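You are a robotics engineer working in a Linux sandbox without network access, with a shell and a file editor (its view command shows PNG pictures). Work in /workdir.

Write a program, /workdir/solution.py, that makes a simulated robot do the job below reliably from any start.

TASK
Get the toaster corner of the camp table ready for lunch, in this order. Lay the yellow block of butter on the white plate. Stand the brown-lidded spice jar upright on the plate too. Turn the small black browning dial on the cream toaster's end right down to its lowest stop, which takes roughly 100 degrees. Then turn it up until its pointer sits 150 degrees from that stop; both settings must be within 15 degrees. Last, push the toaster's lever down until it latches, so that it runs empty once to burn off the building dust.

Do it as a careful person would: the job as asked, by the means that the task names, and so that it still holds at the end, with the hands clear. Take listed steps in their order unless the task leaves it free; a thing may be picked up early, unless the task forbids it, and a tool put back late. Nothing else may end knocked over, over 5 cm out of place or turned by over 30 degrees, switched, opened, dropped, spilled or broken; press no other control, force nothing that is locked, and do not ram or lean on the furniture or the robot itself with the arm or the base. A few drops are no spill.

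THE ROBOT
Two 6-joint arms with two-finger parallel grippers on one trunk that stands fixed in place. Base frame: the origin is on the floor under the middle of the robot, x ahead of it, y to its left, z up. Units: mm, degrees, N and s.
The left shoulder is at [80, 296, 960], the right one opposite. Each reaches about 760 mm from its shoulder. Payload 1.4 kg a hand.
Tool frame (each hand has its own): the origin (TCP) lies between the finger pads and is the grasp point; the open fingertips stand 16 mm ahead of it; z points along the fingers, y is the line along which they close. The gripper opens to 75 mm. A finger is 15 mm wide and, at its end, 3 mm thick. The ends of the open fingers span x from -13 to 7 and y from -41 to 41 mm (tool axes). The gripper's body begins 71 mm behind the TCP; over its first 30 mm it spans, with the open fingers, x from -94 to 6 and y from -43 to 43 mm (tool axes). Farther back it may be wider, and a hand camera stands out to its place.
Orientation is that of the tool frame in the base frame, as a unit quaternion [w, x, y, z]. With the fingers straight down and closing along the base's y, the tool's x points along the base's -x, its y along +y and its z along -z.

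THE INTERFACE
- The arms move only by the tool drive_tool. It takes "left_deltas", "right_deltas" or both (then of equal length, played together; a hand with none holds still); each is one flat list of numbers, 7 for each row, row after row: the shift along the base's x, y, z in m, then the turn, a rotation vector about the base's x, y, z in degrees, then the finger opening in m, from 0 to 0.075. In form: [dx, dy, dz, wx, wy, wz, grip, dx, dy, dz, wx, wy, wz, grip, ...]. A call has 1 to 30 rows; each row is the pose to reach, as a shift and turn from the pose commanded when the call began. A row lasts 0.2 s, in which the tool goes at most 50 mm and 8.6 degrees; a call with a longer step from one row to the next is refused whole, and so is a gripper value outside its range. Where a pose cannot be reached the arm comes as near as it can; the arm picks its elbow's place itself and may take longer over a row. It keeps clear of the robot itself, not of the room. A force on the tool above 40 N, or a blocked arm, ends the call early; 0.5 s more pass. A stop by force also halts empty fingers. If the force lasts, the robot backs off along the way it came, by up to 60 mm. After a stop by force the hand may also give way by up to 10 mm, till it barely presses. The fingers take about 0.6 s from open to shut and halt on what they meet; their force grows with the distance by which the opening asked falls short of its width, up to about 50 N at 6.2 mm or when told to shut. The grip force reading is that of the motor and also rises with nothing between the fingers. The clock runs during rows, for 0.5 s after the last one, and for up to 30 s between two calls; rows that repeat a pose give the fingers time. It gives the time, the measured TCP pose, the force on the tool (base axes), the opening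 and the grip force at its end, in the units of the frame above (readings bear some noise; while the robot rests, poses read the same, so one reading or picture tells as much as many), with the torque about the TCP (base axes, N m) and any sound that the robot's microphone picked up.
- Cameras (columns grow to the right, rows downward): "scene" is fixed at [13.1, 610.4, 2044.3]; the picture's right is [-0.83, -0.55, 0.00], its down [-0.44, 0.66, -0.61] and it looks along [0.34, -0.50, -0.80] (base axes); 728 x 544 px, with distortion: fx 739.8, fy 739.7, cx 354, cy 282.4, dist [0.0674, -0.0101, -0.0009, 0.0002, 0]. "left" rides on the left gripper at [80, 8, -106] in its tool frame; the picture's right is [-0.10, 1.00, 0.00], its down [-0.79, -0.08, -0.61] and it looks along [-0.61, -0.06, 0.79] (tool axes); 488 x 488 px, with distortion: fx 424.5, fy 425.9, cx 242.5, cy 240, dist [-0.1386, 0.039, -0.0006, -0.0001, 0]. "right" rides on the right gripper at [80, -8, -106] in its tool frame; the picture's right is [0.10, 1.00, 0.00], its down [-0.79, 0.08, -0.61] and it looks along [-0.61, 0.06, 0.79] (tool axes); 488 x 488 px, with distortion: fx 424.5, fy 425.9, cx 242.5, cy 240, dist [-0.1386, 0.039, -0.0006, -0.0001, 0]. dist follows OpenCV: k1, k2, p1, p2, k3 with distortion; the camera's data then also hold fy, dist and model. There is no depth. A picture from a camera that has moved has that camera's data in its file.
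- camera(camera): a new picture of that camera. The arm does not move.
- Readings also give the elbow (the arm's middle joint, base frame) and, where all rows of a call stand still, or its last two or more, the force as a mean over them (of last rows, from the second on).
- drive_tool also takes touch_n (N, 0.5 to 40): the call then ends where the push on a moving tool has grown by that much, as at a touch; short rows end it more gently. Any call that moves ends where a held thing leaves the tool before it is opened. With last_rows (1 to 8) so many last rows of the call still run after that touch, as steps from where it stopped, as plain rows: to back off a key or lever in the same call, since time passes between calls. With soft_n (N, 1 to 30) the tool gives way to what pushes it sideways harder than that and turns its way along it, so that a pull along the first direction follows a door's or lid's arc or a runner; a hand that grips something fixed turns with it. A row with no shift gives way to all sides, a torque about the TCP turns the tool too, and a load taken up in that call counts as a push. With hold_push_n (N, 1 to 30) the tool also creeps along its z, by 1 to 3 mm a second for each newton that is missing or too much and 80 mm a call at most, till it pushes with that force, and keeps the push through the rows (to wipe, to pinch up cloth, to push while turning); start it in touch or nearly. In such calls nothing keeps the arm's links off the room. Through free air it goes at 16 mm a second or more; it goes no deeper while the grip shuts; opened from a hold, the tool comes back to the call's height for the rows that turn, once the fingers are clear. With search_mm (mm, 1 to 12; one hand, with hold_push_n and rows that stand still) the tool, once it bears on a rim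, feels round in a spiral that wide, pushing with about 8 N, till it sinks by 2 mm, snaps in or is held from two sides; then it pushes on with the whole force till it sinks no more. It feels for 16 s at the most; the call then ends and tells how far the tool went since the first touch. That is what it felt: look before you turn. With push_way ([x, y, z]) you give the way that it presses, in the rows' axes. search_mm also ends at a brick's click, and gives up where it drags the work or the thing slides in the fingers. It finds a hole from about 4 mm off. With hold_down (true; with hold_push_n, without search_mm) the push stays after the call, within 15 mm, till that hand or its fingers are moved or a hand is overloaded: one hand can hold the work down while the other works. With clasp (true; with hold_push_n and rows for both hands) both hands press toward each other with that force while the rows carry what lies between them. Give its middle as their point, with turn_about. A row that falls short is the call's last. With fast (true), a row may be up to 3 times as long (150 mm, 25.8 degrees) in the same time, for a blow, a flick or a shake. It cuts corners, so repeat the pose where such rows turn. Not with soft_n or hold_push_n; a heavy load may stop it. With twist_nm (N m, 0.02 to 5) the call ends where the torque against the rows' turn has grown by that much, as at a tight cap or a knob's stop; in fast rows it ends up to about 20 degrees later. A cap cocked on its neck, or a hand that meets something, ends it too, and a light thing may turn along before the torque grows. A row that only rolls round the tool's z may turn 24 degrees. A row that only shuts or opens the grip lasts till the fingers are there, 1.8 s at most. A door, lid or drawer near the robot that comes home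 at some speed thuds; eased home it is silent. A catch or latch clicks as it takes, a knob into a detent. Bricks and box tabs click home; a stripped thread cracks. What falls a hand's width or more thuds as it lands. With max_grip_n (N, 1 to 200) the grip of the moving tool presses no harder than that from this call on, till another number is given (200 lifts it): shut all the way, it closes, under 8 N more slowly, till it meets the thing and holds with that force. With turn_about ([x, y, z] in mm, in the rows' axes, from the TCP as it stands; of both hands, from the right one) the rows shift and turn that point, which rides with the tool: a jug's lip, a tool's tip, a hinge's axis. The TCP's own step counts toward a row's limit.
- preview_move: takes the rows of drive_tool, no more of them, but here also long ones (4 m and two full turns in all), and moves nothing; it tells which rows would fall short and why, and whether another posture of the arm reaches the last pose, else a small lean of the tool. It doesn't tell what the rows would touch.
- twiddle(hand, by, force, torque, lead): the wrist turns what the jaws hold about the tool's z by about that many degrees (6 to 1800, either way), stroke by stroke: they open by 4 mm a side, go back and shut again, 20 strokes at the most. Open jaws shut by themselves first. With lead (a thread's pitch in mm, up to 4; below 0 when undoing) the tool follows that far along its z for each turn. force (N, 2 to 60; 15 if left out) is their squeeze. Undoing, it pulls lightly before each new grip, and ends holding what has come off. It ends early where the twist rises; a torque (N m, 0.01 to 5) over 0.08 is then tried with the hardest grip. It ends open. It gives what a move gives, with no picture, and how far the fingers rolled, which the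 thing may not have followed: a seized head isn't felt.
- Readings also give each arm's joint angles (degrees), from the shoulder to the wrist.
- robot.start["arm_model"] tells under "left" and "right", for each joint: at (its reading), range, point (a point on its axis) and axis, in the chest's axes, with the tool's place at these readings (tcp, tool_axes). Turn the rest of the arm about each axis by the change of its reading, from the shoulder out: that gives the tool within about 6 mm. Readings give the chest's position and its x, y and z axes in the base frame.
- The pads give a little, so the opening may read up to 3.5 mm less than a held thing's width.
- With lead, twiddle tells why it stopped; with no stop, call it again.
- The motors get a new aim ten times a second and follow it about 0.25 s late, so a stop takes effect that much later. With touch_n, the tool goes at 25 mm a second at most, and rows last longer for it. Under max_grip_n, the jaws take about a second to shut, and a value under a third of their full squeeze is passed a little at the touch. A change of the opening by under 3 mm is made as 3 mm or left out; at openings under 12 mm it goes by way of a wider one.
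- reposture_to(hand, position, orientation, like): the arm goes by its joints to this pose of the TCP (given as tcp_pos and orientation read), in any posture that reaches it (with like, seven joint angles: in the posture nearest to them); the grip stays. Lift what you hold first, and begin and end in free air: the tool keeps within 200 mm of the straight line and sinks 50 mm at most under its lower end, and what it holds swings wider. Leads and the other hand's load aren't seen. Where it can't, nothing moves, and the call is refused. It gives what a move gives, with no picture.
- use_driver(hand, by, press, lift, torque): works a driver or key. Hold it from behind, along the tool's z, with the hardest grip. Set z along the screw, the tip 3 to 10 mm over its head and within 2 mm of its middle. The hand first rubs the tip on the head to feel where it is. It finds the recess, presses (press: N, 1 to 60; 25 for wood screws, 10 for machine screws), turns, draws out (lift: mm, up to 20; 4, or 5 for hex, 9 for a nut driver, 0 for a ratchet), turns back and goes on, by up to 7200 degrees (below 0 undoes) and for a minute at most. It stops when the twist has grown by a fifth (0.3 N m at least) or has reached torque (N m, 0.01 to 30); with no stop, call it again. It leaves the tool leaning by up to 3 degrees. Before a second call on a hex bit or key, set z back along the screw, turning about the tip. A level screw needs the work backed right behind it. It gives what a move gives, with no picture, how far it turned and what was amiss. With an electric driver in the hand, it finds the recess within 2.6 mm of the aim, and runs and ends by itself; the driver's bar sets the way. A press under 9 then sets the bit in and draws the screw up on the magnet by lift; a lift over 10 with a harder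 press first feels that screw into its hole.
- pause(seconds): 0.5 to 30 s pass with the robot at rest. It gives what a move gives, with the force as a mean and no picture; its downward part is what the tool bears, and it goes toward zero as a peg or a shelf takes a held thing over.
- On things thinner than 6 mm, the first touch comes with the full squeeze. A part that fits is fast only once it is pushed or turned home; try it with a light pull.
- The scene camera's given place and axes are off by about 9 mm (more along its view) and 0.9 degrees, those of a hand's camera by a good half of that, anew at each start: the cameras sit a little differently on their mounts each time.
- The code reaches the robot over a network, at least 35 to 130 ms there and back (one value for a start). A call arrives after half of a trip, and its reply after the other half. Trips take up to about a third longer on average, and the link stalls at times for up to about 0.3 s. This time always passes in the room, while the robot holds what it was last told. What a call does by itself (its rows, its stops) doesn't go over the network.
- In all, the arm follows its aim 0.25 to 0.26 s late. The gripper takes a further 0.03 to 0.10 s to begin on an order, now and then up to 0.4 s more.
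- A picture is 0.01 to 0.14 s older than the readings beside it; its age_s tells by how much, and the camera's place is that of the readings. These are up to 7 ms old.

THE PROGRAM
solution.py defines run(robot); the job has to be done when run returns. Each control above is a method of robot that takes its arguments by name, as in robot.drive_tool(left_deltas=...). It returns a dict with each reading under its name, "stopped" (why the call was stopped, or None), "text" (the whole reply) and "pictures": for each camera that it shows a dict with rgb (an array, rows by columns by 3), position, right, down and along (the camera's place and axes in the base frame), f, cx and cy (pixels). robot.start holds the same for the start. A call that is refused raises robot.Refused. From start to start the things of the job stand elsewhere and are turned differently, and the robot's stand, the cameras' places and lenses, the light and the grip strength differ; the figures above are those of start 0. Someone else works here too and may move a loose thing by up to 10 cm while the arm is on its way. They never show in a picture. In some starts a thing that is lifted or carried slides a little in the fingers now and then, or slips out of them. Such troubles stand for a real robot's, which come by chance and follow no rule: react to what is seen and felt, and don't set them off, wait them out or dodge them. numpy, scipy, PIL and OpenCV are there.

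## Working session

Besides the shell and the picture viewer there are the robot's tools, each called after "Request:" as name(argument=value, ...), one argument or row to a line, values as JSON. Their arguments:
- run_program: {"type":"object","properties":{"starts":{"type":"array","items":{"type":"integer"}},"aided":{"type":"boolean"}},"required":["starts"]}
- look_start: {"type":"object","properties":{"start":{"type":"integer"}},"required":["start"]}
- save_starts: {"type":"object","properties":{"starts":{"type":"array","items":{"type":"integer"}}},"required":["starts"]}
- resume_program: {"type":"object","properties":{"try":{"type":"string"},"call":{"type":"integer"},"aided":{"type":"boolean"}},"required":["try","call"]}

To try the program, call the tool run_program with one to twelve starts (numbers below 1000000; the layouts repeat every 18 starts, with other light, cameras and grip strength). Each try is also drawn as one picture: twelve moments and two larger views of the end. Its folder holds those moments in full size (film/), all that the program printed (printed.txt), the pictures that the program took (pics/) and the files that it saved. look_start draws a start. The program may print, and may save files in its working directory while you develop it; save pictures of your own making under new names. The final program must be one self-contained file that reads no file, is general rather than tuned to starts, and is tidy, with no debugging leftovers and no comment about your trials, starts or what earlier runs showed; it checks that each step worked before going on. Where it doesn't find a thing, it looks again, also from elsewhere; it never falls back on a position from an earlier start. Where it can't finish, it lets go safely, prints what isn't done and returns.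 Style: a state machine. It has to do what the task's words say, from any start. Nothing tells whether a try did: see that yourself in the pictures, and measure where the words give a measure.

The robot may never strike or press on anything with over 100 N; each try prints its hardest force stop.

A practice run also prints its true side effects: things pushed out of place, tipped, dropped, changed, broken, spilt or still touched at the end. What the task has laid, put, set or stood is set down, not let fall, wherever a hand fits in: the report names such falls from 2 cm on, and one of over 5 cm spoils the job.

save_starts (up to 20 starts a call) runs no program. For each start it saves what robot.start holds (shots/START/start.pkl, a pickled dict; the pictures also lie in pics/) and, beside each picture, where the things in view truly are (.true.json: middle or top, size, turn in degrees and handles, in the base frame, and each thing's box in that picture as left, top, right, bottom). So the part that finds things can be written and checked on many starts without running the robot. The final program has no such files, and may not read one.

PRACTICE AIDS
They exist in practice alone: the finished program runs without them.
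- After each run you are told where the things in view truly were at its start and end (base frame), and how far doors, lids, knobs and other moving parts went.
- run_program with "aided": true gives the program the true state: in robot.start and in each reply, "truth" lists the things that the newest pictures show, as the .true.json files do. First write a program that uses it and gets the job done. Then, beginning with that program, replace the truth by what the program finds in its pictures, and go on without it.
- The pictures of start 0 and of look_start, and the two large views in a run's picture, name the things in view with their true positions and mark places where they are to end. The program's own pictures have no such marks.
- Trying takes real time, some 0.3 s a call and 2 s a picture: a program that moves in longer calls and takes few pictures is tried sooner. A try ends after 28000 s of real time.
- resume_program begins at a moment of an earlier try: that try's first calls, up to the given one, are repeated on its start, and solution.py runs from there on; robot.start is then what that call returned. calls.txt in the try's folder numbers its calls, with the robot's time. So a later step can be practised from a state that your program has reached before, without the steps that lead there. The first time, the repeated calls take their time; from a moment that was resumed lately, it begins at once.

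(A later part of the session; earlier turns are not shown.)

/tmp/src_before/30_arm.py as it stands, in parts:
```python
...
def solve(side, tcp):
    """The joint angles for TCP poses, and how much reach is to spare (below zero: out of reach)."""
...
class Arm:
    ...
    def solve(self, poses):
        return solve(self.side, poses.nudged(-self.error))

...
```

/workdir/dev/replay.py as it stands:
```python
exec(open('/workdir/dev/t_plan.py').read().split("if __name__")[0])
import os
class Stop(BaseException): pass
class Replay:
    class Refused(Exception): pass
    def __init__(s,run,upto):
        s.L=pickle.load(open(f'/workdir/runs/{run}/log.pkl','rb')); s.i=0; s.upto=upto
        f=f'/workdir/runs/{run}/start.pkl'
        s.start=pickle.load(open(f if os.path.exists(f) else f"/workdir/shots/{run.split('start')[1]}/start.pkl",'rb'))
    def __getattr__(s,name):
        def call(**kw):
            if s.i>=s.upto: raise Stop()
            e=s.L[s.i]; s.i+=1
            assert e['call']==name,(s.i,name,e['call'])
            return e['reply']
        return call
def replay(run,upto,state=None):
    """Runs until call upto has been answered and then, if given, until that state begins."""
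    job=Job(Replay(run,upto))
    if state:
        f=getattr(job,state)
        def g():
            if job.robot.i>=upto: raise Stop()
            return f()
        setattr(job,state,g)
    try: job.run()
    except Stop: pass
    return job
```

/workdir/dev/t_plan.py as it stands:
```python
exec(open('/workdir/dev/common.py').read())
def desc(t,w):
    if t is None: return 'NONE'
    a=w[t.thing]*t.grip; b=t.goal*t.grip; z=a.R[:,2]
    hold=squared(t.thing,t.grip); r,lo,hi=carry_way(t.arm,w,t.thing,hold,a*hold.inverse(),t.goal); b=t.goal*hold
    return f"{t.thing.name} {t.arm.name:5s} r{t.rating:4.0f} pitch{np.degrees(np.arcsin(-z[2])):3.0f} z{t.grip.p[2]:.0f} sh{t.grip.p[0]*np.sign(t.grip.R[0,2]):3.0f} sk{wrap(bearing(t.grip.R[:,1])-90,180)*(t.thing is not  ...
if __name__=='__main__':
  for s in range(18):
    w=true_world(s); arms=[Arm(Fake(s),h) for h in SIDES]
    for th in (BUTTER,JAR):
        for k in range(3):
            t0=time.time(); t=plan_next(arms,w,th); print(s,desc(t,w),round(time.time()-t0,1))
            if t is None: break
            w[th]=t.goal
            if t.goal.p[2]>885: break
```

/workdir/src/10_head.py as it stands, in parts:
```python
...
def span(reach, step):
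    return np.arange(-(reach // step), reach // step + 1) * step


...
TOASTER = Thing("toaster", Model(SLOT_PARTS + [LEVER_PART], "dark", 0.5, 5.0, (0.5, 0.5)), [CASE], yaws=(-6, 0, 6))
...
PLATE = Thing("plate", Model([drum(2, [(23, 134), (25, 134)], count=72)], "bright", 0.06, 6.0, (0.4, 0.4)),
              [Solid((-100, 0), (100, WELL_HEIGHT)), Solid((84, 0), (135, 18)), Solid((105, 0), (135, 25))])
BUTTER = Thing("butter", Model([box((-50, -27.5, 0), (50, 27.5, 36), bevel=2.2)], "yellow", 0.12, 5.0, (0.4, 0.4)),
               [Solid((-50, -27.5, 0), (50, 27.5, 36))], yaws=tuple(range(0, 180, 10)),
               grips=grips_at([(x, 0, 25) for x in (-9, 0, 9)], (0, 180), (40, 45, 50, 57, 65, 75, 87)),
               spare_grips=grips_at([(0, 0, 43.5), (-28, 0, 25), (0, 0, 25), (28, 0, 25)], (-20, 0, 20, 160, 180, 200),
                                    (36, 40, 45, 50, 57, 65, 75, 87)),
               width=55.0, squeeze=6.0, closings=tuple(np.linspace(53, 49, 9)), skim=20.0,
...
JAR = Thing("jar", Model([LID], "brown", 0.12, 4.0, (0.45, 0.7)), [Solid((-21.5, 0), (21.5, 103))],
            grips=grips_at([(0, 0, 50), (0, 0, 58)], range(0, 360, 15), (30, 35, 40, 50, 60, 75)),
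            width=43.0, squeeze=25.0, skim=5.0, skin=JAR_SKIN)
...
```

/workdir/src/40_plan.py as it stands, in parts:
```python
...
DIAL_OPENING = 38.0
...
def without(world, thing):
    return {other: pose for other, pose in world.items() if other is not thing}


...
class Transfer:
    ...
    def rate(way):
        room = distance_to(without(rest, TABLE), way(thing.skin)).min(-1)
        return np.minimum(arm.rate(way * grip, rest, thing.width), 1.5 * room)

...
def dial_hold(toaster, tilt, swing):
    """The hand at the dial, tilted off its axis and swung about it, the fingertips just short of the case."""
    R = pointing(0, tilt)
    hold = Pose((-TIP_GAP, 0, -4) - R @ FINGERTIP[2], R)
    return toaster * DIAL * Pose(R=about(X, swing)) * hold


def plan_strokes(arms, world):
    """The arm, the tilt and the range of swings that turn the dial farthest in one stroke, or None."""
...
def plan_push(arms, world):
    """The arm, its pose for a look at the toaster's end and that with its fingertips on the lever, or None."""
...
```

Request:
run_program(
  starts=[1024,1025,1026,1027,1028,1029,1030,1031,1032,1033,1034,1035],
)

```text
start 1024: the program ran to its end; ended at 371 s after 194 calls; force stops 0; side effects: none; picture: runs/048_start1024/film.png
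truly, at the start (base frame, mm): butter middle [487.0, -97.0, 898.0], turned 95.0 degrees; dinner plate middle [500.0, 123.0, 892.0], turned 178.0 degrees; spice jar middle [537.0, -207.0, 930.0], turned 65.0 degrees; toaster browning dial middle [662.0, -80.0, 918.0], turned to 100.0 degrees (shut 0.0, open 250.0); toaster lever middle [771.0, -50.0, 1006.0], slid to -0.0 (shut 0.0, open 76.0); microwave door middle [408.0, 556.0, 1021.0], turned to 0.0 degrees (shut 0.0, open 100.0); microwave power dial middle [380.0, 327.0, 1074.0], turned to 180.0 degrees (shut 0.0, open 180.0); microwave timer dial middle [380.0, 327.0, 977.0], turned to 0.0 degrees (shut 0.0, open 300.0); lid middle [537.0, -207.0, 974.0], turned 65.0 degrees; microwave turntable middle [573.0, 548.0, 928.0], turned to 0.0 degrees (shut 0.0, open 90.0)
truly, at the end (base frame, mm): butter middle [476.0, 143.0, 904.0], turned 49.0 degrees; dinner plate middle [500.0, 123.0, 892.0], turned 178.0 degrees; spice jar middle [540.0, 104.0, 936.0], turned 78.0 degrees; toaster browning dial middle [661.0, -79.0, 918.0], turned to 150.2 degrees (shut 0.0, open 250.0); toaster lever middle [771.0, -50.0, 931.0], slid to 75.4 (shut 0.0, open 76.0); microwave timer dial middle [380.0, 327.0, 977.0], turned to 0.0 degrees (shut 0.0, open 300.0); microwave power dial middle [380.0, 327.0, 1074.0], turned to 180.0 degrees (shut 0.0, open 180.0); microwave door middle [408.0, 556.0, 1021.0], turned to 0.0 degrees (shut 0.0, open 100.0); lid middle [540.0, 104.0, 981.0], turned 78.0 degrees
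truly, parts that move: toaster browning dial turns from 0 (shut) to 250 (open) degrees: 100 at the start, 0 to 150.3 on the way, 150.2 at the end; toaster lever slides from 0 (shut) to 76 (open) mm: -0 at the start, -0 to 75.4 on the way, 75.4 at the end; microwave door turns from 0 (shut) to 100 (open) degrees: 0 at the start, 0 to 0 on the way, 0 at the end; microwave power dial turns from 0 (shut) to 180 (open) degrees: 180 at the start, 180 to 180 on the way, 180 at the end; microwave timer dial turns from 0 (shut) to 300 (open) degrees: 0 at the start, 0 to 0 on the way, 0 at the end; microwave turntable turns from 0 (shut) to 90 (open) degrees: 0 at the start, 0 to 0 on the way, 0 at the end; toaster cancel button slides from 0 (shut) to 2 (open) mm: -0 at the start, -0 to -0 on the way, -0 at the end
done: butter laid on the plate
done: spice jar stood on the plate
done: dial turned down to its stop
done: dial turned up by 150 degrees
done: lever latched

start 1025: the program ran to its end; ended at 418 s after 216 calls; force stops 0; side effects: none; picture: runs/048_start1025/film.png
truly, at the start (base frame, mm): butter middle [542.0, 11.0, 898.0], turned -139.0 degrees; dinner plate middle [510.0, 230.0, 892.0], turned 180.0 degrees; spice jar middle [426.0, -117.0, 930.0], turned -4.0 degrees; toaster browning dial middle [662.0, 20.0, 918.0], turned to 100.0 degrees (shut 0.0, open 250.0); toaster lever middle [771.0, 50.0, 1006.0], slid to -0.0 (shut 0.0, open 76.0); lid middle [426.0, -117.0, 974.0], turned -4.0 degrees; microwave door middle [408.0, 656.0, 1021.0], turned to 0.0 degrees (shut 0.0, open 100.0); slice of bread middle [588.0, 418.0, 1157.0]; green hand towel middle [689.0, -472.0, 913.0], its own corners [[818.0, -299.0, 913.0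], [576.0, -296.0, 913.0], [567.0, -637.0, 913.0], [810.0, -640.0, 913.0]], 100% lying open; toaster cancel button middle [665.0, 80.0, 918.0], slid to -0.0 (shut 0.0, open 2.0)
truly, at the end (base frame, mm): butter middle [507.0, 255.0, 904.0], turned -171.0 degrees; dinner plate middle [510.0, 230.0, 892.0], turned 180.0 degrees; spice jar middle [518.0, 188.0, 936.0], turned 20.0 degrees; toaster browning dial middle [661.0, 20.0, 918.0], turned to 150.4 degrees (shut 0.0, open 250.0); toaster lever middle [771.0, 50.0, 931.0], slid to 75.4 (shut 0.0, open 76.0); microwave timer dial middle [380.0, 426.0, 977.0], turned to 0.0 degrees (shut 0.0, open 300.0); microwave power dial middle [380.0, 426.0, 1074.0], turned to 180.0 degrees (shut 0.0, open 180.0); lid middle [518.0, 188.0, 981.0], turned 20.0 degrees; microwave door middle [408.0, 656.0, 1021.0], turned to 0.0 degrees (shut 0.0, open 100.0)
truly, parts that move: toaster browning dial turns from 0 (shut) to 250 (open) degrees: 100 at the start, 0 to 150.6 on the way, 150.4 at the end; toaster lever slides from 0 (shut) to 76 (open) mm: -0 at the start, -0 to 75.4 on the way, 75.4 at the end; microwave door turns from 0 (shut) to 100 (open) degrees: 0 at the start, 0 to 0 on the way, 0 at the end; toaster cancel button slides from 0 (shut) to 2 (open) mm: -0 at the start, -0 to -0 on the way, -0 at the end; microwave timer dial turns from 0 (shut) to 300 (open) degrees: 0 at the start, 0 to 0 on the way, 0 at the end; microwave power dial turns from 0 (shut) to 180 (open) degrees: 180 at the start, 180 to 180 on the way, 180 at the end
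PICK: the right hand has met something
done: butter laid on the plate
done: spice jar stood on the plate
done: dial turned down to its stop
done: dial turned up by 150 degrees
done: lever latched

start 1026: the program ran to its end; ended at 324 s after 163 calls; force stops 0; side effects: none; picture: runs/048_start1026/film.png
truly, at the start (base frame, mm): butter middle [467.0, -68.0, 898.0], turned -169.0 degrees; dinner plate middle [460.0, 180.0, 892.0], turned 180.0 degrees; spice jar middle [463.0, -194.0, 930.0], turned -106.0 degrees; toaster browning dial middle [612.0, -30.0, 918.0], turned to 100.0 degrees (shut 0.0, open 250.0); toaster lever middle [721.0, 0.0, 1006.0], slid to -0.0 (shut 0.0, open 76.0); microwave power dial middle [330.0, 377.0, 1074.0], turned to 180.0 degrees (shut 0.0, open 180.0); microwave timer dial middle [330.0, 377.0, 977.0], turned to 0.0 degrees (shut 0.0, open 300.0); lid middle [463.0, -194.0, 974.0], turned -106.0 degrees; toaster cancel button middle [615.0, 30.0, 918.0], slid to -0.0 (shut 0.0, open 2.0); slice of bread middle [580.0, 481.0, 1157.0]; microwave door middle [358.0, 606.0, 1021.0], turned to 0.0 degrees (shut 0.0, open 100.0); toaster middle [752.0, 0.0, 975.0], turned -90.0 degrees; green hand towel middle [639.0, -522.0, 913.0], its own corners [[768.0, -349.0, 913.0], [526.0, -346.0, 913.0], [517.0, -687.0, 913.0], [760.0, -690.0, 913.0]], 100% lying open
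truly, at the end (base frame, mm): butter middle [459.0, 213.0, 904.0], turned -169.0 degrees; dinner plate middle [460.0, 180.0, 892.0], turned -180.0 degrees; spice jar middle [482.0, 152.0, 936.0], turned -75.0 degrees; toaster browning dial middle [611.0, -29.0, 918.0], turned to 150.3 degrees (shut 0.0, open 250.0); toaster lever middle [721.0, 0.0, 931.0], slid to 75.4 (shut 0.0, open 76.0); microwave timer dial middle [330.0, 377.0, 977.0], turned to 0.0 degrees (shut 0.0, open 300.0); microwave power dial middle [330.0, 377.0, 1074.0], turned to 180.0 degrees (shut 0.0, open 180.0); lid middle [482.0, 152.0, 981.0], turned -75.0 degrees; microwave door middle [358.0, 606.0, 1021.0], turned to 0.0 degrees (shut 0.0, open 100.0)
truly, parts that move: toaster browning dial turns from 0 (shut) to 250 (open) degrees: 100 at the start, -0 to 151.2 on the way, 150.3 at the end; toaster lever slides from 0 (shut) to 76 (open) mm: -0 at the start, -0 to 75.4 on the way, 75.4 at the end; microwave power dial turns from 0 (shut) to 180 (open) degrees: 180 at the start, 180 to 180 on the way, 180 at the end; microwave timer dial turns from 0 (shut) to 300 (open) degrees: 0 at the start, 0 to 0 on the way, 0 at the end; toaster cancel button slides from 0 (shut) to 2 (open) mm: -0 at the start, -0 to -0 on the way, -0 at the end; microwave door turns from 0 (shut) to 100 (open) degrees: 0 at the start, 0 to 0 on the way, 0 at the end
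done: butter laid on the plate
done: spice jar stood on the plate
done: dial turned down to its stop
done: dial turned up by 150 degrees
done: lever latched

start 1027: the program ran to its end; ended at 390 s after 195 calls; force stops 0; side effects: none; picture: runs/048_start1027/film.png
truly, at the start (base frame, mm): butter middle [546.0, -80.0, 898.0], turned -129.0 degrees; dinner plate middle [498.0, 170.0, 892.0], turned 175.0 degrees; spice jar middle [443.0, -101.0, 930.0], turned 147.0 degrees; toaster browning dial middle [662.0, -30.0, 918.0], turned to 100.0 degrees (shut 0.0, open 250.0); toaster lever middle [771.0, 0.0, 1006.0], slid to -0.0 (shut 0.0, open 76.0); lid middle [443.0, -101.0, 974.0], turned 147.0 degrees; toaster cancel button middle [665.0, 30.0, 918.0], slid to -0.0 (shut 0.0, open 2.0); green hand towel middle [689.0, -522.0, 913.0], its own corners [[818.0, -349.0, 913.0], [576.0, -346.0, 913.0], [567.0, -687.0, 913.0], [810.0, -690.0, 913.0]], 100% lying open
truly, at the end (base frame, mm): butter middle [477.0, 195.0, 904.0], turned -130.0 degrees; dinner plate middle [498.0, 170.0, 892.0], turned 175.0 degrees; spice jar middle [531.0, 144.0, 936.0], turned 128.0 degrees; toaster browning dial middle [661.0, -30.0, 918.0], turned to 150.5 degrees (shut 0.0, open 250.0); toaster lever middle [770.0, 0.0, 931.0], slid to 75.4 (shut 0.0, open 76.0); lid middle [531.0, 144.0, 981.0], turned 128.0 degrees
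truly, parts that move: toaster browning dial turns from 0 (shut) to 250 (open) degrees: 100 at the start, 0 to 150.6 on the way, 150.5 at the end; toaster lever slides from 0 (shut) to 76 (open) mm: -0 at the start, -0 to 75.4 on the way, 75.4 at the end; toaster cancel button slides from 0 (shut) to 2 (open) mm: -0 at the start, -0 to -0 on the way, -0 at the end
done: butter laid on the plate
done: spice jar stood on the plate
done: dial turned down to its stop
done: dial turned up by 150 degrees
done: lever latched

start 1028: the program ran to its end; ended at 223 s after 141 calls; force stops 0; side effects: none; picture: runs/048_start1028/film.png
truly, at the start (base frame, mm): butter middle [453.0, -17.0, 898.0], turned -126.0 degrees; dinner plate middle [510.0, 230.0, 892.0], turned 180.0 degrees; spice jar middle [451.0, -152.0, 930.0], turned -156.0 degrees; toaster browning dial middle [662.0, 20.0, 918.0], turned to 100.0 degrees (shut 0.0, open 250.0); toaster lever middle [771.0, 50.0, 1006.0], slid to -0.0 (shut 0.0, open 76.0); lid middle [451.0, -152.0, 974.0], turned -156.0 degrees; green hand towel middle [689.0, -472.0, 913.0], its own corners [[818.0, -299.0, 913.0], [576.0, -296.0, 913.0], [567.0, -637.0, 913.0], [810.0, -640.0, 913.0]], 100% lying open; toaster cancel button middle [665.0, 80.0, 918.0], slid to -0.0 (shut 0.0, open 2.0)
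truly, at the end (base frame, mm): butter middle [482.0, 169.0, 904.0], turned -162.0 degrees; dinner plate middle [490.0, 143.0, 892.0], turned -180.0 degrees; spice jar middle [503.0, 106.0, 936.0], turned -127.0 degrees; toaster browning dial middle [662.0, 20.0, 918.0], turned to 100.0 degrees (shut 0.0, open 250.0); toaster lever middle [771.0, 50.0, 1006.0], slid to -0.0 (shut 0.0, open 76.0); lid middle [503.0, 106.0, 981.0], turned -127.0 degrees
truly, parts that move: toaster browning dial turns from 0 (shut) to 250 (open) degrees: 100 at the start, 100 to 100 on the way, 100 at the end; toaster lever slides from 0 (shut) to 76 (open) mm: -0 at the start, -0 to -0 on the way, -0 at the end; toaster cancel button slides from 0 (shut) to 2 (open) mm: -0 at the start, -0 to -0 on the way, -0 at the end; microwave timer dial turns from 0 (shut) to 300 (open) degrees: 0 at the start, 0 to 0 on the way, 0 at the end; microwave power dial turns from 0 (shut) to 180 (open) degrees: 180 at the start, 180 to 180 on the way, 180 at the end; microwave door turns from 0 (shut) to 100 (open) degrees: 0 at the start, 0 to 0 on the way, 0 at the end
done: butter laid on the plate
done: spice jar stood on the plate
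REACH_DIAL: neither arm reaches the dial
REACH_DIAL: neither arm reaches the dial
REACH_DIAL: neither arm reaches the dial
REACH_DIAL: neither arm reaches the dial
REACH_DIAL: neither arm reaches the dial
REACH_DIAL: neither arm reaches the dial
REACH_DIAL: neither arm reaches the dial
not done: dial turned down to its stop; dial turned up by 150 degrees; lever latched

start 1029: the program ran to its end; ended at 440 s after 217 calls; force stops 1, the hardest at 40 N; side effects: none; picture: runs/048_start1029/film.png
truly, at the start (base frame, mm): butter middle [570.0, 25.0, 898.0], turned 102.0 degrees; dinner plate middle [560.0, 230.0, 892.0], turned 180.0 degrees; spice jar middle [482.0, -154.0, 930.0], turned 131.0 degrees; toaster browning dial middle [712.0, 20.0, 918.0], turned to 100.0 degrees (shut 0.0, open 250.0); toaster lever middle [821.0, 50.0, 1006.0], slid to -0.0 (shut 0.0, open 76.0); lid middle [482.0, -154.0, 974.0], turned 131.0 degrees
truly, at the end (base frame, mm): butter middle [574.0, 249.0, 904.0], turned 160.0 degrees; dinner plate middle [560.0, 230.0, 892.0], turned 180.0 degrees; spice jar middle [545.0, 185.0, 936.0], turned -151.0 degrees; toaster browning dial middle [711.0, 20.0, 918.0], turned to 150.2 degrees (shut 0.0, open 250.0); toaster lever middle [821.0, 50.0, 931.0], slid to 75.4 (shut 0.0, open 76.0); lid middle [545.0, 185.0, 981.0], turned -151.0 degrees
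truly, parts that move: toaster browning dial turns from 0 (shut) to 250 (open) degrees: 100 at the start, -0 to 152.2 on the way, 150.2 at the end; toaster lever slides from 0 (shut) to 76 (open) mm: -0 at the start, -0 to 75.4 on the way, 75.4 at the end; toaster cancel button slides from 0 (shut) to 2 (open) mm: -0 at the start, -0 to -0 on the way, -0 at the end
PICK: the butter is 64 mm from where it was
done: butter laid on the plate
done: spice jar stood on the plate
done: dial turned down to its stop
done: dial turned up by 150 degrees
CHECK_LEVER: the lever has come up again
PRESS_LEVER: the left arm was stopped: stopped in row 18 (left hand): the force on the tool passed its limit at 40 N (the readings are from after the stop); the commanded pose is now the measured one
done: lever latched

start 1030: the program ran to its end; ended at 381 s after 194 calls; force stops 0; side effects: none; picture: runs/048_start1030/film.png
truly, at the start (base frame, mm): butter middle [439.0, -37.0, 898.0], turned -13.0 degrees; dinner plate middle [512.0, 184.0, 892.0], turned 93.0 degrees; spice jar middle [543.0, -68.0, 930.0], turned -31.0 degrees; toaster browning dial middle [662.0, 20.0, 918.0], turned to 100.0 degrees (shut 0.0, open 250.0); toaster lever middle [771.0, 50.0, 1006.0], slid to -0.0 (shut 0.0, open 76.0); microwave power dial middle [380.0, 426.0, 1074.0], turned to 180.0 degrees (shut 0.0, open 180.0); lid middle [543.0, -68.0, 974.0], turned -31.0 degrees; microwave door middle [408.0, 656.0, 1021.0], turned to 0.0 degrees (shut 0.0, open 100.0); toaster cancel button middle [665.0, 80.0, 918.0], slid to -0.0 (shut 0.0, open 2.0); green hand towel middle [689.0, -472.0, 913.0], its own corners [[818.0, -299.0, 913.0], [576.0, -296.0, 913.0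], [567.0, -637.0, 913.0], [810.0, -640.0, 913.0]], 100% lying open
truly, at the end (base frame, mm): butter middle [515.0, 207.0, 904.0], turned -11.0 degrees; dinner plate middle [512.0, 184.0, 892.0], turned 93.0 degrees; spice jar middle [496.0, 142.0, 936.0], turned -31.0 degrees; toaster browning dial middle [657.0, 12.0, 918.0], turned to 149.6 degrees (shut 0.0, open 250.0); toaster lever middle [766.0, 46.0, 931.0], slid to 75.4 (shut 0.0, open 76.0); microwave timer dial middle [380.0, 426.0, 977.0], turned to 0.0 degrees (shut 0.0, open 300.0); microwave power dial middle [380.0, 426.0, 1074.0], turned to 180.0 degrees (shut 0.0, open 180.0); lid middle [496.0, 142.0, 981.0], turned -31.0 degrees; microwave door middle [408.0, 656.0, 1021.0], turned to 0.0 degrees (shut 0.0, open 100.0)
truly, parts that move: toaster browning dial turns from 0 (shut) to 250 (open) degrees: 100 at the start, -0 to 149.6 on the way, 149.6 at the end; toaster lever slides from 0 (shut) to 76 (open) mm: -0 at the start, -0 to 75.4 on the way, 75.4 at the end; microwave power dial turns from 0 (shut) to 180 (open) degrees: 180 at the start, 180 to 180 on the way, 180 at the end; microwave door turns from 0 (shut) to 100 (open) degrees: 0 at the start, 0 to 0 on the way, 0 at the end; toaster cancel button slides from 0 (shut) to 2 (open) mm: -0 at the start, -0 to -0 on the way, -0 at the end; microwave timer dial turns from 0 (shut) to 300 (open) degrees: 0 at the start, 0 to 0 on the way, 0 at the end
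PICK: the butter is 76 mm from where it was
done: butter laid on the plate
done: spice jar stood on the plate
done: dial turned down to its stop
done: dial turned up by 150 degrees
done: lever latched

start 1031: the program ran to its end; ended at 316 s after 163 calls; force stops 0; side effects: none; picture: runs/048_start1031/film.png
truly, at the start (base frame, mm): butter middle [435.0, -113.0, 898.0], turned -56.0 degrees; dinner plate middle [466.0, 120.0, 892.0], turned 90.0 degrees; spice jar middle [400.0, -242.0, 930.0], turned -9.0 degrees; toaster browning dial middle [612.0, -80.0, 918.0], turned to 100.0 degrees (shut 0.0, open 250.0); toaster lever middle [721.0, -50.0, 1006.0], slid to -0.0 (shut 0.0, open 76.0); microwave power dial middle [330.0, 327.0, 1074.0], turned to 180.0 degrees (shut 0.0, open 180.0); microwave timer dial middle [330.0, 327.0, 977.0], turned to 0.0 degrees (shut 0.0, open 300.0); slice of bread middle [538.0, 332.0, 1157.0]; lid middle [400.0, -242.0, 974.0], turned -9.0 degrees; microwave door middle [358.0, 556.0, 1021.0], turned to 0.0 degrees (shut 0.0, open 100.0); green hand towel middle [639.0, -572.0, 913.0], its own corners [[768.0, -399.0, 913.0], [526.0, -396.0, 913.0], [517.0, -737.0, 913.0], [760.0, -740.0, 913.0]], 100% lying open
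truly, at the end (base frame, mm): butter middle [484.0, 145.0, 904.0], turned -20.0 degrees; dinner plate middle [466.0, 120.0, 892.0], turned 90.0 degrees; spice jar middle [466.0, 78.0, 936.0], turned -6.0 degrees; toaster browning dial middle [611.0, -80.0, 918.0], turned to 150.2 degrees (shut 0.0, open 250.0); toaster lever middle [721.0, -50.0, 931.0], slid to 75.4 (shut 0.0, open 76.0); microwave power dial middle [330.0, 327.0, 1074.0], turned to 180.0 degrees (shut 0.0, open 180.0); microwave door middle [358.0, 556.0, 1021.0], turned to 0.0 degrees (shut 0.0, open 100.0); lid middle [466.0, 78.0, 981.0], turned -6.0 degrees; slice of bread middle [538.0, 332.0, 1157.0]
truly, parts that move: toaster browning dial turns from 0 (shut) to 250 (open) degrees: 100 at the start, 0 to 150.2 on the way, 150.2 at the end; toaster lever slides from 0 (shut) to 76 (open) mm: -0 at the start, -0 to 75.4 on the way, 75.4 at the end; microwave power dial turns from 0 (shut) to 180 (open) degrees: 180 at the start, 180 to 180 on the way, 180 at the end; microwave timer dial turns from 0 (shut) to 300 (open) degrees: 0 at the start, 0 to 0 on the way, 0 at the end; microwave door turns from 0 (shut) to 100 (open) degrees: 0 at the start, 0 to 0 on the way, 0 at the end; toaster cancel button slides from 0 (shut) to 2 (open) mm: -0 at the start, -0 to -0 on the way, -0 at the end
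done: butter laid on the plate
done: spice jar stood on the plate
done: dial turned down to its stop
done: dial turned up by 150 degrees
done: lever latched

start 1032: the program ran to its end; ended at 348 s after 192 calls; force stops 1, the hardest at 50 N; side effects: none; picture: runs/048_start1032/film.png
truly, at the start (base frame, mm): butter middle [493.0, -107.0, 898.0], turned 67.0 degrees; dinner plate middle [473.0, 115.0, 892.0], turned -3.0 degrees; spice jar middle [518.0, -208.0, 930.0], turned 145.0 degrees; toaster browning dial middle [662.0, -30.0, 918.0], turned to 100.0 degrees (shut 0.0, open 250.0); toaster lever middle [771.0, 0.0, 1006.0], slid to -0.0 (shut 0.0, open 76.0); lid middle [518.0, -208.0, 974.0], turned 145.0 degrees; toaster cancel button middle [665.0, 30.0, 918.0], slid to -0.0 (shut 0.0, open 2.0); green hand towel middle [689.0, -522.0, 913.0], its own corners [[818.0, -349.0, 913.0], [576.0, -346.0, 913.0], [567.0, -687.0, 913.0], [810.0, -690.0, 913.0]], 100% lying open
truly, at the end (base frame, mm): butter middle [464.0, 146.0, 904.0], turned 20.0 degrees; dinner plate middle [473.0, 115.0, 892.0], turned -3.0 degrees; spice jar middle [494.0, 88.0, 936.0], turned -165.0 degrees; toaster browning dial middle [662.0, -30.0, 918.0], turned to 149.7 degrees (shut 0.0, open 250.0); toaster lever middle [771.0, 0.0, 931.0], slid to 75.4 (shut 0.0, open 76.0); lid middle [494.0, 88.0, 981.0], turned -165.0 degrees
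truly, parts that move: toaster browning dial turns from 0 (shut) to 250 (open) degrees: 100 at the start, 0 to 149.7 on the way, 149.7 at the end; toaster lever slides from 0 (shut) to 76 (open) mm: -0 at the start, -0 to 75.4 on the way, 75.4 at the end; toaster cancel button slides from 0 (shut) to 2 (open) mm: -0 at the start, -0 to -0 on the way, -0 at the end; microwave power dial turns from 0 (shut) to 180 (open) degrees: 180 at the start, 180 to 180 on the way, 180 at the end; microwave door turns from 0 (shut) to 100 (open) degrees: 0 at the start, 0 to 0 on the way, 0 at the end; microwave timer dial turns from 0 (shut) to 300 (open) degrees: 0 at the start, 0 to 0 on the way, 0 at the end
done: butter laid on the plate
done: spice jar stood on the plate
done: dial turned down to its stop
done: dial turned up by 150 degrees
PRESS_LEVER: the right arm was stopped: stopped in row 21 (right hand): the force on the tool passed its limit at 50 N (the readings are from after the stop); the commanded pose is now the measured one
done: lever latched

start 1033: the program ran to its end; ended at 412 s after 213 calls; force stops 0; side effects: none; picture: runs/048_start1033/film.png
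truly, at the start (base frame, mm): butter middle [557.0, -110.0, 898.0], turned 168.0 degrees; dinner plate middle [568.0, 109.0, 892.0], turned 92.0 degrees; spice jar middle [596.0, -247.0, 930.0], turned 19.0 degrees; toaster browning dial middle [712.0, -80.0, 918.0], turned to 100.0 degrees (shut 0.0, open 250.0); toaster lever middle [821.0, -50.0, 1006.0], slid to -0.0 (shut 0.0, open 76.0); microwave power dial middle [430.0, 327.0, 1074.0], turned to 180.0 degrees (shut 0.0, open 180.0); lid middle [596.0, -247.0, 974.0], turned 19.0 degrees; microwave door middle [458.0, 556.0, 1021.0], turned to 0.0 degrees (shut 0.0, open 100.0); slice of bread middle [638.0, 329.0, 1157.0]
truly, at the end (base frame, mm): butter middle [580.0, 134.0, 904.0], turned 160.0 degrees; dinner plate middle [568.0, 109.0, 892.0], turned 92.0 degrees; spice jar middle [555.0, 79.0, 936.0], turned 32.0 degrees; toaster browning dial middle [712.0, -80.0, 918.0], turned to 150.3 degrees (shut 0.0, open 250.0); toaster lever middle [821.0, -50.0, 931.0], slid to 75.4 (shut 0.0, open 76.0); microwave timer dial middle [430.0, 327.0, 977.0], turned to 0.0 degrees (shut 0.0, open 300.0); microwave power dial middle [430.0, 327.0, 1074.0], turned to 180.0 degrees (shut 0.0, open 180.0); microwave door middle [458.0, 556.0, 1021.0], turned to 0.0 degrees (shut 0.0, open 100.0); lid middle [555.0, 79.0, 981.0], turned 32.0 degrees
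truly, parts that move: toaster browning dial turns from 0 (shut) to 250 (open) degrees: 100 at the start, 0 to 150.5 on the way, 150.3 at the end; toaster lever slides from 0 (shut) to 76 (open) mm: -0 at the start, -0 to 75.4 on the way, 75.4 at the end; microwave power dial turns from 0 (shut) to 180 (open) degrees: 180 at the start, 180 to 180 on the way, 180 at the end; microwave door turns from 0 (shut) to 100 (open) degrees: 0 at the start, 0 to 0 on the way, 0 at the end; microwave timer dial turns from 0 (shut) to 300 (open) degrees: 0 at the start, 0 to 0 on the way, 0 at the end; toaster cancel button slides from 0 (shut) to 2 (open) mm: -0 at the start, -0 to -0 on the way, -0 at the end
done: butter laid on the plate
done: spice jar stood on the plate
done: dial turned down to its stop
done: dial turned up by 150 degrees
CHECK_LEVER: the lever has come up again
done: lever latched

start 1034: the program ran to its end; ended at 423 s after 201 calls; force stops 0; side effects: none; picture: runs/048_start1034/film.png
truly, at the start (base frame, mm): butter middle [472.0, 0.0, 898.0], turned -153.0 degrees; dinner plate middle [510.0, 230.0, 892.0], turned 180.0 degrees; spice jar middle [449.0, -130.0, 930.0], turned 89.0 degrees; toaster browning dial middle [662.0, 20.0, 918.0], turned to 100.0 degrees (shut 0.0, open 250.0); toaster lever middle [771.0, 50.0, 1006.0], slid to -0.0 (shut 0.0, open 76.0); lid middle [449.0, -130.0, 974.0], turned 89.0 degrees; microwave door middle [408.0, 656.0, 1021.0], turned to 0.0 degrees (shut 0.0, open 100.0); green hand towel middle [689.0, -472.0, 913.0], its own corners [[818.0, -299.0, 913.0], [576.0, -296.0, 913.0], [567.0, -637.0, 913.0], [810.0, -640.0, 913.0]], 100% lying open; toaster cancel button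 middle [665.0, 80.0, 918.0], slid to -0.0 (shut 0.0, open 2.0)
truly, at the end (base frame, mm): butter middle [503.0, 253.0, 904.0], turned -160.0 degrees; dinner plate middle [510.0, 230.0, 892.0], turned 180.0 degrees; spice jar middle [522.0, 181.0, 936.0], turned 87.0 degrees; toaster browning dial middle [662.0, 21.0, 918.0], turned to 150.3 degrees (shut 0.0, open 250.0); toaster lever middle [772.0, 51.0, 931.0], slid to 75.4 (shut 0.0, open 76.0); lid middle [522.0, 181.0, 981.0], turned 87.0 degrees; microwave door middle [408.0, 656.0, 1021.0], turned to 0.0 degrees (shut 0.0, open 100.0)
truly, parts that move: toaster browning dial turns from 0 (shut) to 250 (open) degrees: 100 at the start, 0 to 151.1 on the way, 150.3 at the end; toaster lever slides from 0 (shut) to 76 (open) mm: -0 at the start, -0 to 75.4 on the way, 75.4 at the end; microwave door turns from 0 (shut) to 100 (open) degrees: 0 at the start, 0 to 0 on the way, 0 at the end; toaster cancel button slides from 0 (shut) to 2 (open) mm: -0 at the start, -0 to -0 on the way, -0 at the end
PICK: the left arm was stopped: stopped in row 4 (left hand): the held thing left the tool; the commanded pose is now the measured one
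done: butter laid on the plate
done: spice jar stood on the plate
done: dial turned down to its stop
done: dial turned up by 150 degrees
CHECK_LEVER: the lever has come up again
done: lever latched

start 1035: the program ran to its end; ended at 305 s after 154 calls; force stops 0; side effects: none; picture: runs/048_start1035/film.png
truly, at the start (base frame, mm): butter middle [366.0, -152.0, 898.0], turned 36.0 degrees; dinner plate middle [460.0, 130.0, 892.0], turned 180.0 degrees; spice jar middle [482.0, -211.0, 930.0], turned -28.0 degrees; toaster browning dial middle [612.0, -80.0, 918.0], turned to 100.0 degrees (shut 0.0, open 250.0); toaster lever middle [721.0, -50.0, 1006.0], slid to -0.0 (shut 0.0, open 76.0); microwave power dial middle [330.0, 327.0, 1074.0], turned to 180.0 degrees (shut 0.0, open 180.0); microwave timer dial middle [330.0, 327.0, 977.0], turned to 0.0 degrees (shut 0.0, open 300.0); slice of bread middle [431.0, 431.0, 1157.0]; microwave door middle [358.0, 556.0, 1021.0], turned to 0.0 degrees (shut 0.0, open 100.0); slice of bread middle [431.0, 571.0, 1157.0]; lid middle [482.0, -211.0, 974.0], turned -28.0 degrees; green hand towel middle [639.0, -572.0, 913.0], its own corners [[768.0, -399.0, 913.0], [526.0, -396.0, 913.0], [517.0, -737.0, 913.0], [760.0, -740.0, 913.0]], 100% lying open
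truly, at the end (base frame, mm): butter middle [443.0, 140.0, 904.0], turned 61.0 degrees; dinner plate middle [460.0, 130.0, 892.0], turned -180.0 degrees; spice jar middle [507.0, 106.0, 936.0], turned -32.0 degrees; toaster browning dial middle [611.0, -81.0, 918.0], turned to 150.2 degrees (shut 0.0, open 250.0); toaster lever middle [720.0, -51.0, 931.0], slid to 75.4 (shut 0.0, open 76.0); microwave timer dial middle [330.0, 327.0, 977.0], turned to 0.0 degrees (shut 0.0, open 300.0); microwave power dial middle [330.0, 327.0, 1074.0], turned to 180.0 degrees (shut 0.0, open 180.0); microwave door middle [358.0, 556.0, 1021.0], turned to 0.0 degrees (shut 0.0, open 100.0); slice of bread middle [431.0, 431.0, 1157.0]; lid middle [507.0, 106.0, 981.0], turned -32.0 degrees; slice of bread middle [431.0, 571.0, 1157.0]
truly, parts that move: toaster browning dial turns from 0 (shut) to 250 (open) degrees: 100 at the start, -0 to 150.4 on the way, 150.2 at the end; toaster lever slides from 0 (shut) to 76 (open) mm: -0 at the start, -0 to 75.4 on the way, 75.4 at the end; microwave power dial turns from 0 (shut) to 180 (open) degrees: 180 at the start, 180 to 180 on the way, 180 at the end; microwave timer dial turns from 0 (shut) to 300 (open) degrees: 0 at the start, 0 to 0 on the way, 0 at the end; microwave door turns from 0 (shut) to 100 (open) degrees: 0 at the start, 0 to 0 on the way, 0 at the end; toaster cancel button slides from 0 (shut) to 2 (open) mm: -0 at the start, -0 to -0 on the way, -0 at the end
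done: butter laid on the plate
done: spice jar stood on the plate
done: dial turned down to its stop
done: dial turned up by 150 degrees
done: lever latched
```

```bash
cd /workdir; ls runs | tail -13; grep -n "==\|TROUBLE\|locate bright" runs/048_start1028/notes.txt | cut -c1-200 | head -80
```

```text
047_start1016
048_start1024
048_start1025
048_start1026
048_start1027
048_start1028
048_start1029
048_start1030
048_start1031
048_start1032
048_start1033
048_start1034
048_start1035
1:[0] == PARK
4:[2] == ORIENT
7:[4]   locate bright 1 (array([507.5, 229.9, 880.1]), -0.1, [0.66, 0.96])
19:[15] == SURVEY
21:[16]   locate bright 1 (array([507.5, 229.9, 880. ]), -0.1, [0.66, 0.96])
24:[17] == CHOOSE
25:[17] == PICK butter right 19 goal [489.   31.6 880. ]
37:[30]   locate bright 1 (array([507.5, 230. , 880.1]), -2.4, [0.66, 0.96])
39:[31] == CARRY
41:[33]   locate bright 1 (array([507.5, 230. , 880.2]), -2.4, [0.65, 0.96])
44:[36]   locate bright 1 (array([507.5, 229.8, 880. ]), -0.2, [0.64, 0.96])
46:[37] == SET_DOWN
53:[44] == PARK
55:[46] == SURVEY
57:[47]   locate bright 1 (array([507.5, 229.8, 880.2]), -0.2, [0.66, 0.96])
60:[48] == CHOOSE
61:[48] == PICK butter left 21 goal [498.  256.2 886. ]
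72:[61]   locate bright 1 (array([507.4, 229.9, 880.2]), -1.5, [0.61, 0.96])
74:[62] == CARRY
77:[66]   locate bright 1 (array([487.8, 143.9, 884.2]), -0.0, [0.4, 0.99])
79:[66] == REPLAN
80:[67] == CARRY
83:[71]   locate bright 1 (array([488.2, 143.4, 882.7]), -2.6, [0.62, 0.98])
85:[72] == SET_DOWN
93:[80] == PARK
95:[82] == SURVEY
97:[83]   locate bright 1 (array([488.3, 143.3, 882.4]), 0.6, [1.0, 0.99])
100:[84] == CHOOSE
101:[84] == PICK jar right 25 goal [501.  102.5 886. ]
111:[95]   locate bright 1 (array([488.4, 143.2, 882.3]), 1.4, [1.0, 0.99])
113:[96] == CARRY
115:[98]   locate bright 1 (array([488.4, 143.2, 882.2]), 1.0, [0.96, 0.99])
119:[102]   locate bright 1 (array([488.5, 143.3, 881.7]), 1.5, [0.82, 0.98])
121:[103] == SET_DOWN
128:[110] == PARK
130:[112] == SURVEY
132:[113]   locate bright 1 (array([488.3, 143.3, 882.4]), 1.1, [1.0, 0.99])
135:[114] == CHOOSE
136:[114] == REACH_DIAL
137:[114] TROUBLE in reach_dial neither arm reaches the dial
138:[114] == RECOVER
141:[116] == PARK
142:[116] == SURVEY
144:[117]   locate bright 1 (array([488.3, 143.3, 882.4]), 0.8, [1.0, 0.99])
147:[118] == CHOOSE
148:[118] == REACH_DIAL
149:[118] TROUBLE in reach_dial neither arm reaches the dial
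150:[118] == RECOVER
153:[120] == PARK
154:[120] == SURVEY
156:[121]   locate bright 1 (array([488.3, 143.3, 882.4]), 0.8, [1.0, 0.99])
159:[122] == CHOOSE
160:[122] == REACH_DIAL
161:[122] TROUBLE in reach_dial neither arm reaches the dial
162:[122] == RECOVER
165:[124] == PARK
167:[125] == SURVEY
169:[126]   locate bright 1 (array([488.3, 143.3, 882.4]), 1.0, [1.0, 0.99])
172:[127] == CHOOSE
173:[127] == REACH_DIAL
174:[127] TROUBLE in reach_dial neither arm reaches the dial
175:[127] == RECOVER
178:[129] == PARK
179:[129] == SURVEY
181:[130]   locate bright 1 (array([488.3, 143.3, 882.4]), 1.0, [1.0, 0.99])
184:[131] == CHOOSE
185:[131] == REACH_DIAL
186:[131] TROUBLE in reach_dial neither arm reaches the dial
187:[131] == RECOVER
190:[133] == PARK
191:[133] == SURVEY
193:[134]   locate bright 1 (array([488.4, 143.3, 882.4]), 1.0, [1.0, 0.99])
196:[135] == CHOOSE
197:[135] == REACH_DIAL
198:[135] TROUBLE in reach_dial neither arm reaches the dial
199:[135] == RECOVER
202:[137] == PARK
203:[137] == SURVEY
205:[138]   locate bright 1 (array([488.3, 143.3, 882.4]), 0.9, [1.0, 0.99])
208:[139] == CHOOSE
```

View /workdir/runs/048_start1028/film.png

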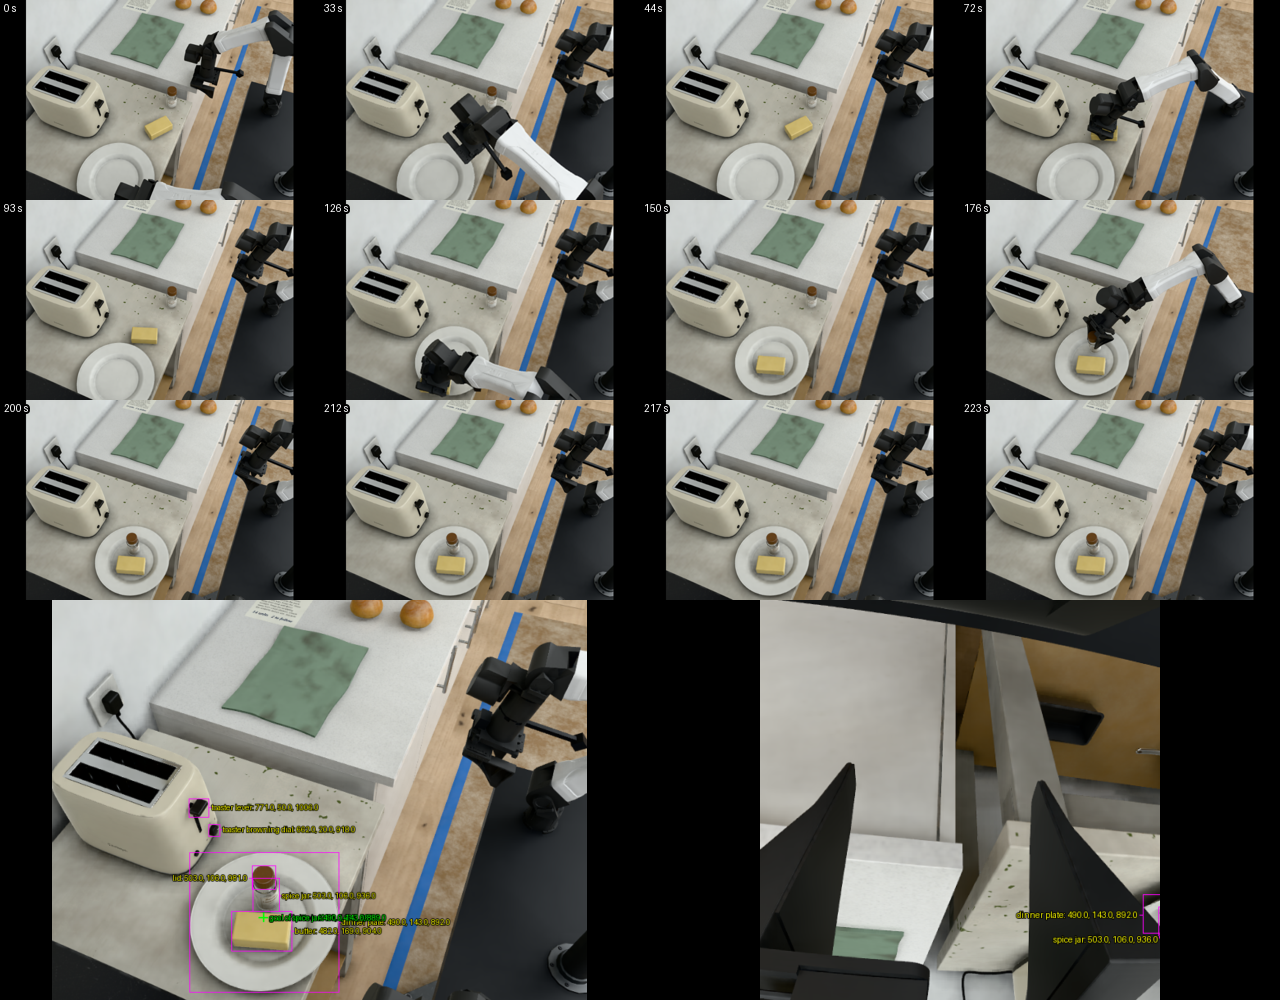

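```bash
cd /workdir; cat > /tmp/c.py <<'E'
exec(open('/workdir/dev/replay.py').read())
job=replay('048_start1028',114,'reach_dial')
w=job.world; arms=job.arms
for t,p in w.items(): print(t.name,p.p,round(float(p.yaw)))
print([a.error for a in arms])
def show(tag,w):
    t0=time.time(); s=plan_strokes(arms,w); t1=time.time()-t0; p=plan_push(arms,w)
    print(tag,s and (s[0].name,*s[1:]),p and p[0].name,round(t1,2),round(time.time()-t0-t1,2))
show('all',w); show('no jar',without(w,JAR)); show('no plate',without(w,PLATE)); show('no butter',without(w,BUTTER)); show('none',without(without(without(w,BUTTER),JAR),PLATE))
for a in arms:
  for tilt in (20,26,32,38,44,46):
    h=dial_hold(w[TOASTER],tilt,span(90,10))
    print(a.name,tilt,a.rate(h,w,DIAL_OPENING,tips=False).round(), )
    print('    nojar',a.rate(h,without(w,JAR),DIAL_OPENING,tips=False).round())
    print('    reach',a.solve(h)[1].round())
pickle.dump(([(t.name,p.p,p.R) for t,p in w.items()],[a.error for a in arms]),open('/tmp/w1028.pkl','wb'))
E
python3 /tmp/c.py 2>&1 | tail -60
```

```text
Traceback (most recent call last):
  File "/tmp/c.py", line 2, in <module>
    job=replay('048_start1028',114,'reach_dial')
  File "<string>", line 26, in replay
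  File "<string>", line 1053, in run
  File "<string>", line 1259, in pick
  File "<string>", line 619, in glide
  File "<string>", line 608, in follow
  File "<string>", line 14, in call
AssertionError: (28, 'drive_tool', 'camera')
```

```bash
cd /workdir; grep -n -B14 -A6 "TROUBLE in pick" runs/048_start1025/notes.txt | cut -c1-230; echo; awk '/== REACH_DIAL/{f=1} f' runs/048_start1030/notes.txt | grep "locate\|==\|pointer" | cut -c1-160
```

```text
19-[15] == SURVEY
20-[16]   locate dark 3 (array([674.5,   9.8, 879.7]), 0.4, [1.0, 0.97])
21-[16]   locate bright 1 (array([514. , 216.9, 880.8]), -1.6, [1.0, 0.99])
22-[16]   locate yellow 1 (array([545.7,  -3.7, 882.3]), 41.9, [1.0, 0.98])
23-[17]   locate brown 1 (array([ 428.9, -132. ,  883.9]), 3.0, [1.0, 0.96])
24-[17] == CHOOSE
25-[17] == PICK butter right 11 goal [538.7  18.5 880. ]
26-[19]  r t56 n53 at [500. -16. 957.] off [-2.   3.7 -5.3 -0.3  0.3 -0.1] dq [ 35.1  74.2 -58.5 -36.7   9.   14.1] strain [-0.1  0.2 -0.5  0.1 -0.2 -0.3] F [-4. -4. -1.] gap 75.0 0.0
27-[20]   locate yellow 1 (array([546.8,   4.5, 875.7]), 40.9, [1.0, 0.83])
28-[20]   correct right by [ 4.6 -6.7  6.7 -0.2  3.   1.1] error [  5.4 -15.6   1.6  -1.4   0.4   4.4]
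29-[21]  r t57 n2 at [508. -18. 951.] off [-0.2 -0.2 -4.3 -0.5  0.4  0.4] dq [ 1.  -1.1  5.1 -6.8  2.6  0.7] strain [ 0.  -0.4 -0.2 -0.2  0.1  0.1] F [5. 3. 1.] gap 75.0 0.0
30-[22]  r t59 n4 at [528.  -6. 935.] off [-0.4  3.2  7.2  0.5 -0.9  0. ] dq [-0.6  5.5 -3.5 -2.7 -0.3 -0.1] strain [-0.4  0.3 -0.2  0.1 -0.2 -0. ] F [-6. -5. -1.] gap 75.0 0.0
31-[23]  r t60 n1 at [530.  -8. 934.] off [ 1.6  1.3  5.6  0.4 -0.6  0.1] dq [-0.4  0.7 -0.   0.3 -0.2 -0.2] strain [-0.4  0.6  0.3  0.1 -0.2  0.1] F [-7. -3.  1.] gap 75.0 0.1
32-[24]  r t60 n1 at [531.  -8. 933.] off [ 1.8  1.   5.3  0.7 -0.7 -0.1] dq [-0.   0.5  0.   0.5 -0.   0.2] strain [-0.3  1.   0.4  0.5 -0.2 -0.1] F [-4. -1.  3.] gap 75.0 0.0
33:[24] TROUBLE in pick the right hand has met something
34-[24] == RECOVER
35-[25]  r t61 n2 at [531.  -8. 933.] off [ 0.2 -0.2  0.1  0.  -0.1 -0. ] dq [0. 0. 0. 0. 0. 0.] strain [-0.3  1.1  0.2  0.7 -0.2 -0. ] F [-3. -1.  2.] gap 75.0 0.0
36-[26]  r t64 n11 at [486. -27. 998.] off [ 0.1 -0.2 -1.9 -0.4  0.2  0.3] dq [  1.5 -12.4   4.    8.6   1.    1.2] strain [ 0.  -0.2  0.  -0.1  0.   0.3] F [4. 3. 2.] gap 75.0 0.1
37-[26] == PARK
38-[28]  r t75 n51 at [ 182. -316.  991.] off [-0.6  0.1  1.8  0.2 -1.  -0.4] dq [-37.1 -66.2  52.9  37.2 -11.9 -15.6] strain [ 0.2  0.8  0.1 -0.1  0.1  0.1] F [2. 2. 1.] gap 75.0 0.2
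39-[28] == SURVEY

[94] == REACH_DIAL
[98]   locate dark 3 (array([676. ,  10.7, 879. ]), 1.1, [1.0, 0.95])
[99] == DIAL_DOWN
[100]   locate dark 3 (array([673.5,   7.4, 880.2]), 0.3, [1.0, 0.96])
[100]   pointer 100.6189425055242
[102]   locate dark 3 (array([677.3,   7.9, 879.5]), 0.4, [0.92, 0.98])
[102]   pointer 99.7810266527948
[107]   locate dark 3 (array([668.3,   6.9, 881.8]), 0.0, [0.49, 0.9])
[107]   pointer 64.2802035385011
[109]   locate dark 3 (array([677.9,  10.3, 877.9]), 0.4, [0.95, 0.99])
[109]   pointer 64.30766197253631
[116]   locate dark 3 (array([668. ,   7.4, 882.1]), 0.3, [0.44, 0.93])
[116]   pointer 23.10613426797475
[118]   locate dark 3 (array([677.6,   9.5, 878.3]), 0.5, [0.96, 0.99])
[118]   pointer 23.70034526700828
[125]   locate dark 3 (array([669.5,   7.9, 880.8]), 0.5, [0.56, 0.93])
[125]   pointer 1.1721944114605076
[127]   locate dark 3 (array([676.2,   8.3, 879.5]), 0.7, [0.94, 0.99])
[127]   pointer 0.9239618165666419
[133]   locate dark 3 (array([671. ,   9.9, 880.3]), 0.7, [0.84, 0.91])
[133]   pointer -0.017683860036412553
[133] == DIAL_UP
[134]   locate dark 3 (array([673.2,   8.5, 880. ]), 0.5, [0.84, 0.93])
[134]   pointer -0.01642877687454989
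[136]   locate dark 3 (array([672.2,   7.6, 881. ]), 0.3, [0.44, 0.96])
[136]   pointer 0.36470904030383544
[144]   locate dark 3 (array([676.4,   6.7, 878.4]), 0.9, [0.91, 0.99])
[144]   pointer 41.31913814188823
[146]   locate dark 3 (array([667.1,   7.7, 881.3]), 0.4, [0.44, 0.96])
[146]   pointer 39.161297291409326
[152]   locate dark 3 (array([678.2,   7. , 878.8]), 1.0, [0.91, 0.99])
[152]   pointer 80.57646161803424
[154]   locate dark 3 (array([667.4,   8. , 880.9]), 0.4, [0.45, 0.91])
[154]   pointer 81.43747088956187
[160]   locate dark 3 (array([677.8,   6.5, 878.9]), 0.8, [0.89, 0.98])
[160]   pointer 122.19982517112618
[162]   locate dark 3 (array([668. ,   8.4, 880.9]), 0.6, [0.53, 0.96])
[162]   pointer 123.43332633974477
[170]   locate dark 3 (array([677.6,   8.2, 879. ]), 0.7, [0.92, 0.98])
[170]   pointer 147.86712310025212
[171] == PARK
[174] == SURVEY
[175]   locate dark 3 (array([671.4,   2.3, 877.9]), 2.1, [1.0, 0.98])
[175]   locate bright 1 (array([514.4, 166.4, 878.8]), 0.1, [1.0, 0.99])
[175]   locate yellow 1 (array([518.7, 193.6, 879.8]), 170.2, [0.48, 0.96])
[176]   locate brown 1 (array([496.2, 123.9, 888.2]), 2.5, [1.0, 0.95])
[176] == CHOOSE
[176] == REACH_LEVER
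[179]   locate dark 4 (array([668.4,  -0.5, 881.4]), 1.4, [1.0, 0.88])
[183] == PRESS_LEVER
[191] == PARK
[193] == CHECK_LEVER
[194]   locate dark 1 None
[194]   locate dark 1 (array([670.6,  -0.6, 803.7]), 2.1, [1.0, 0.78])
```

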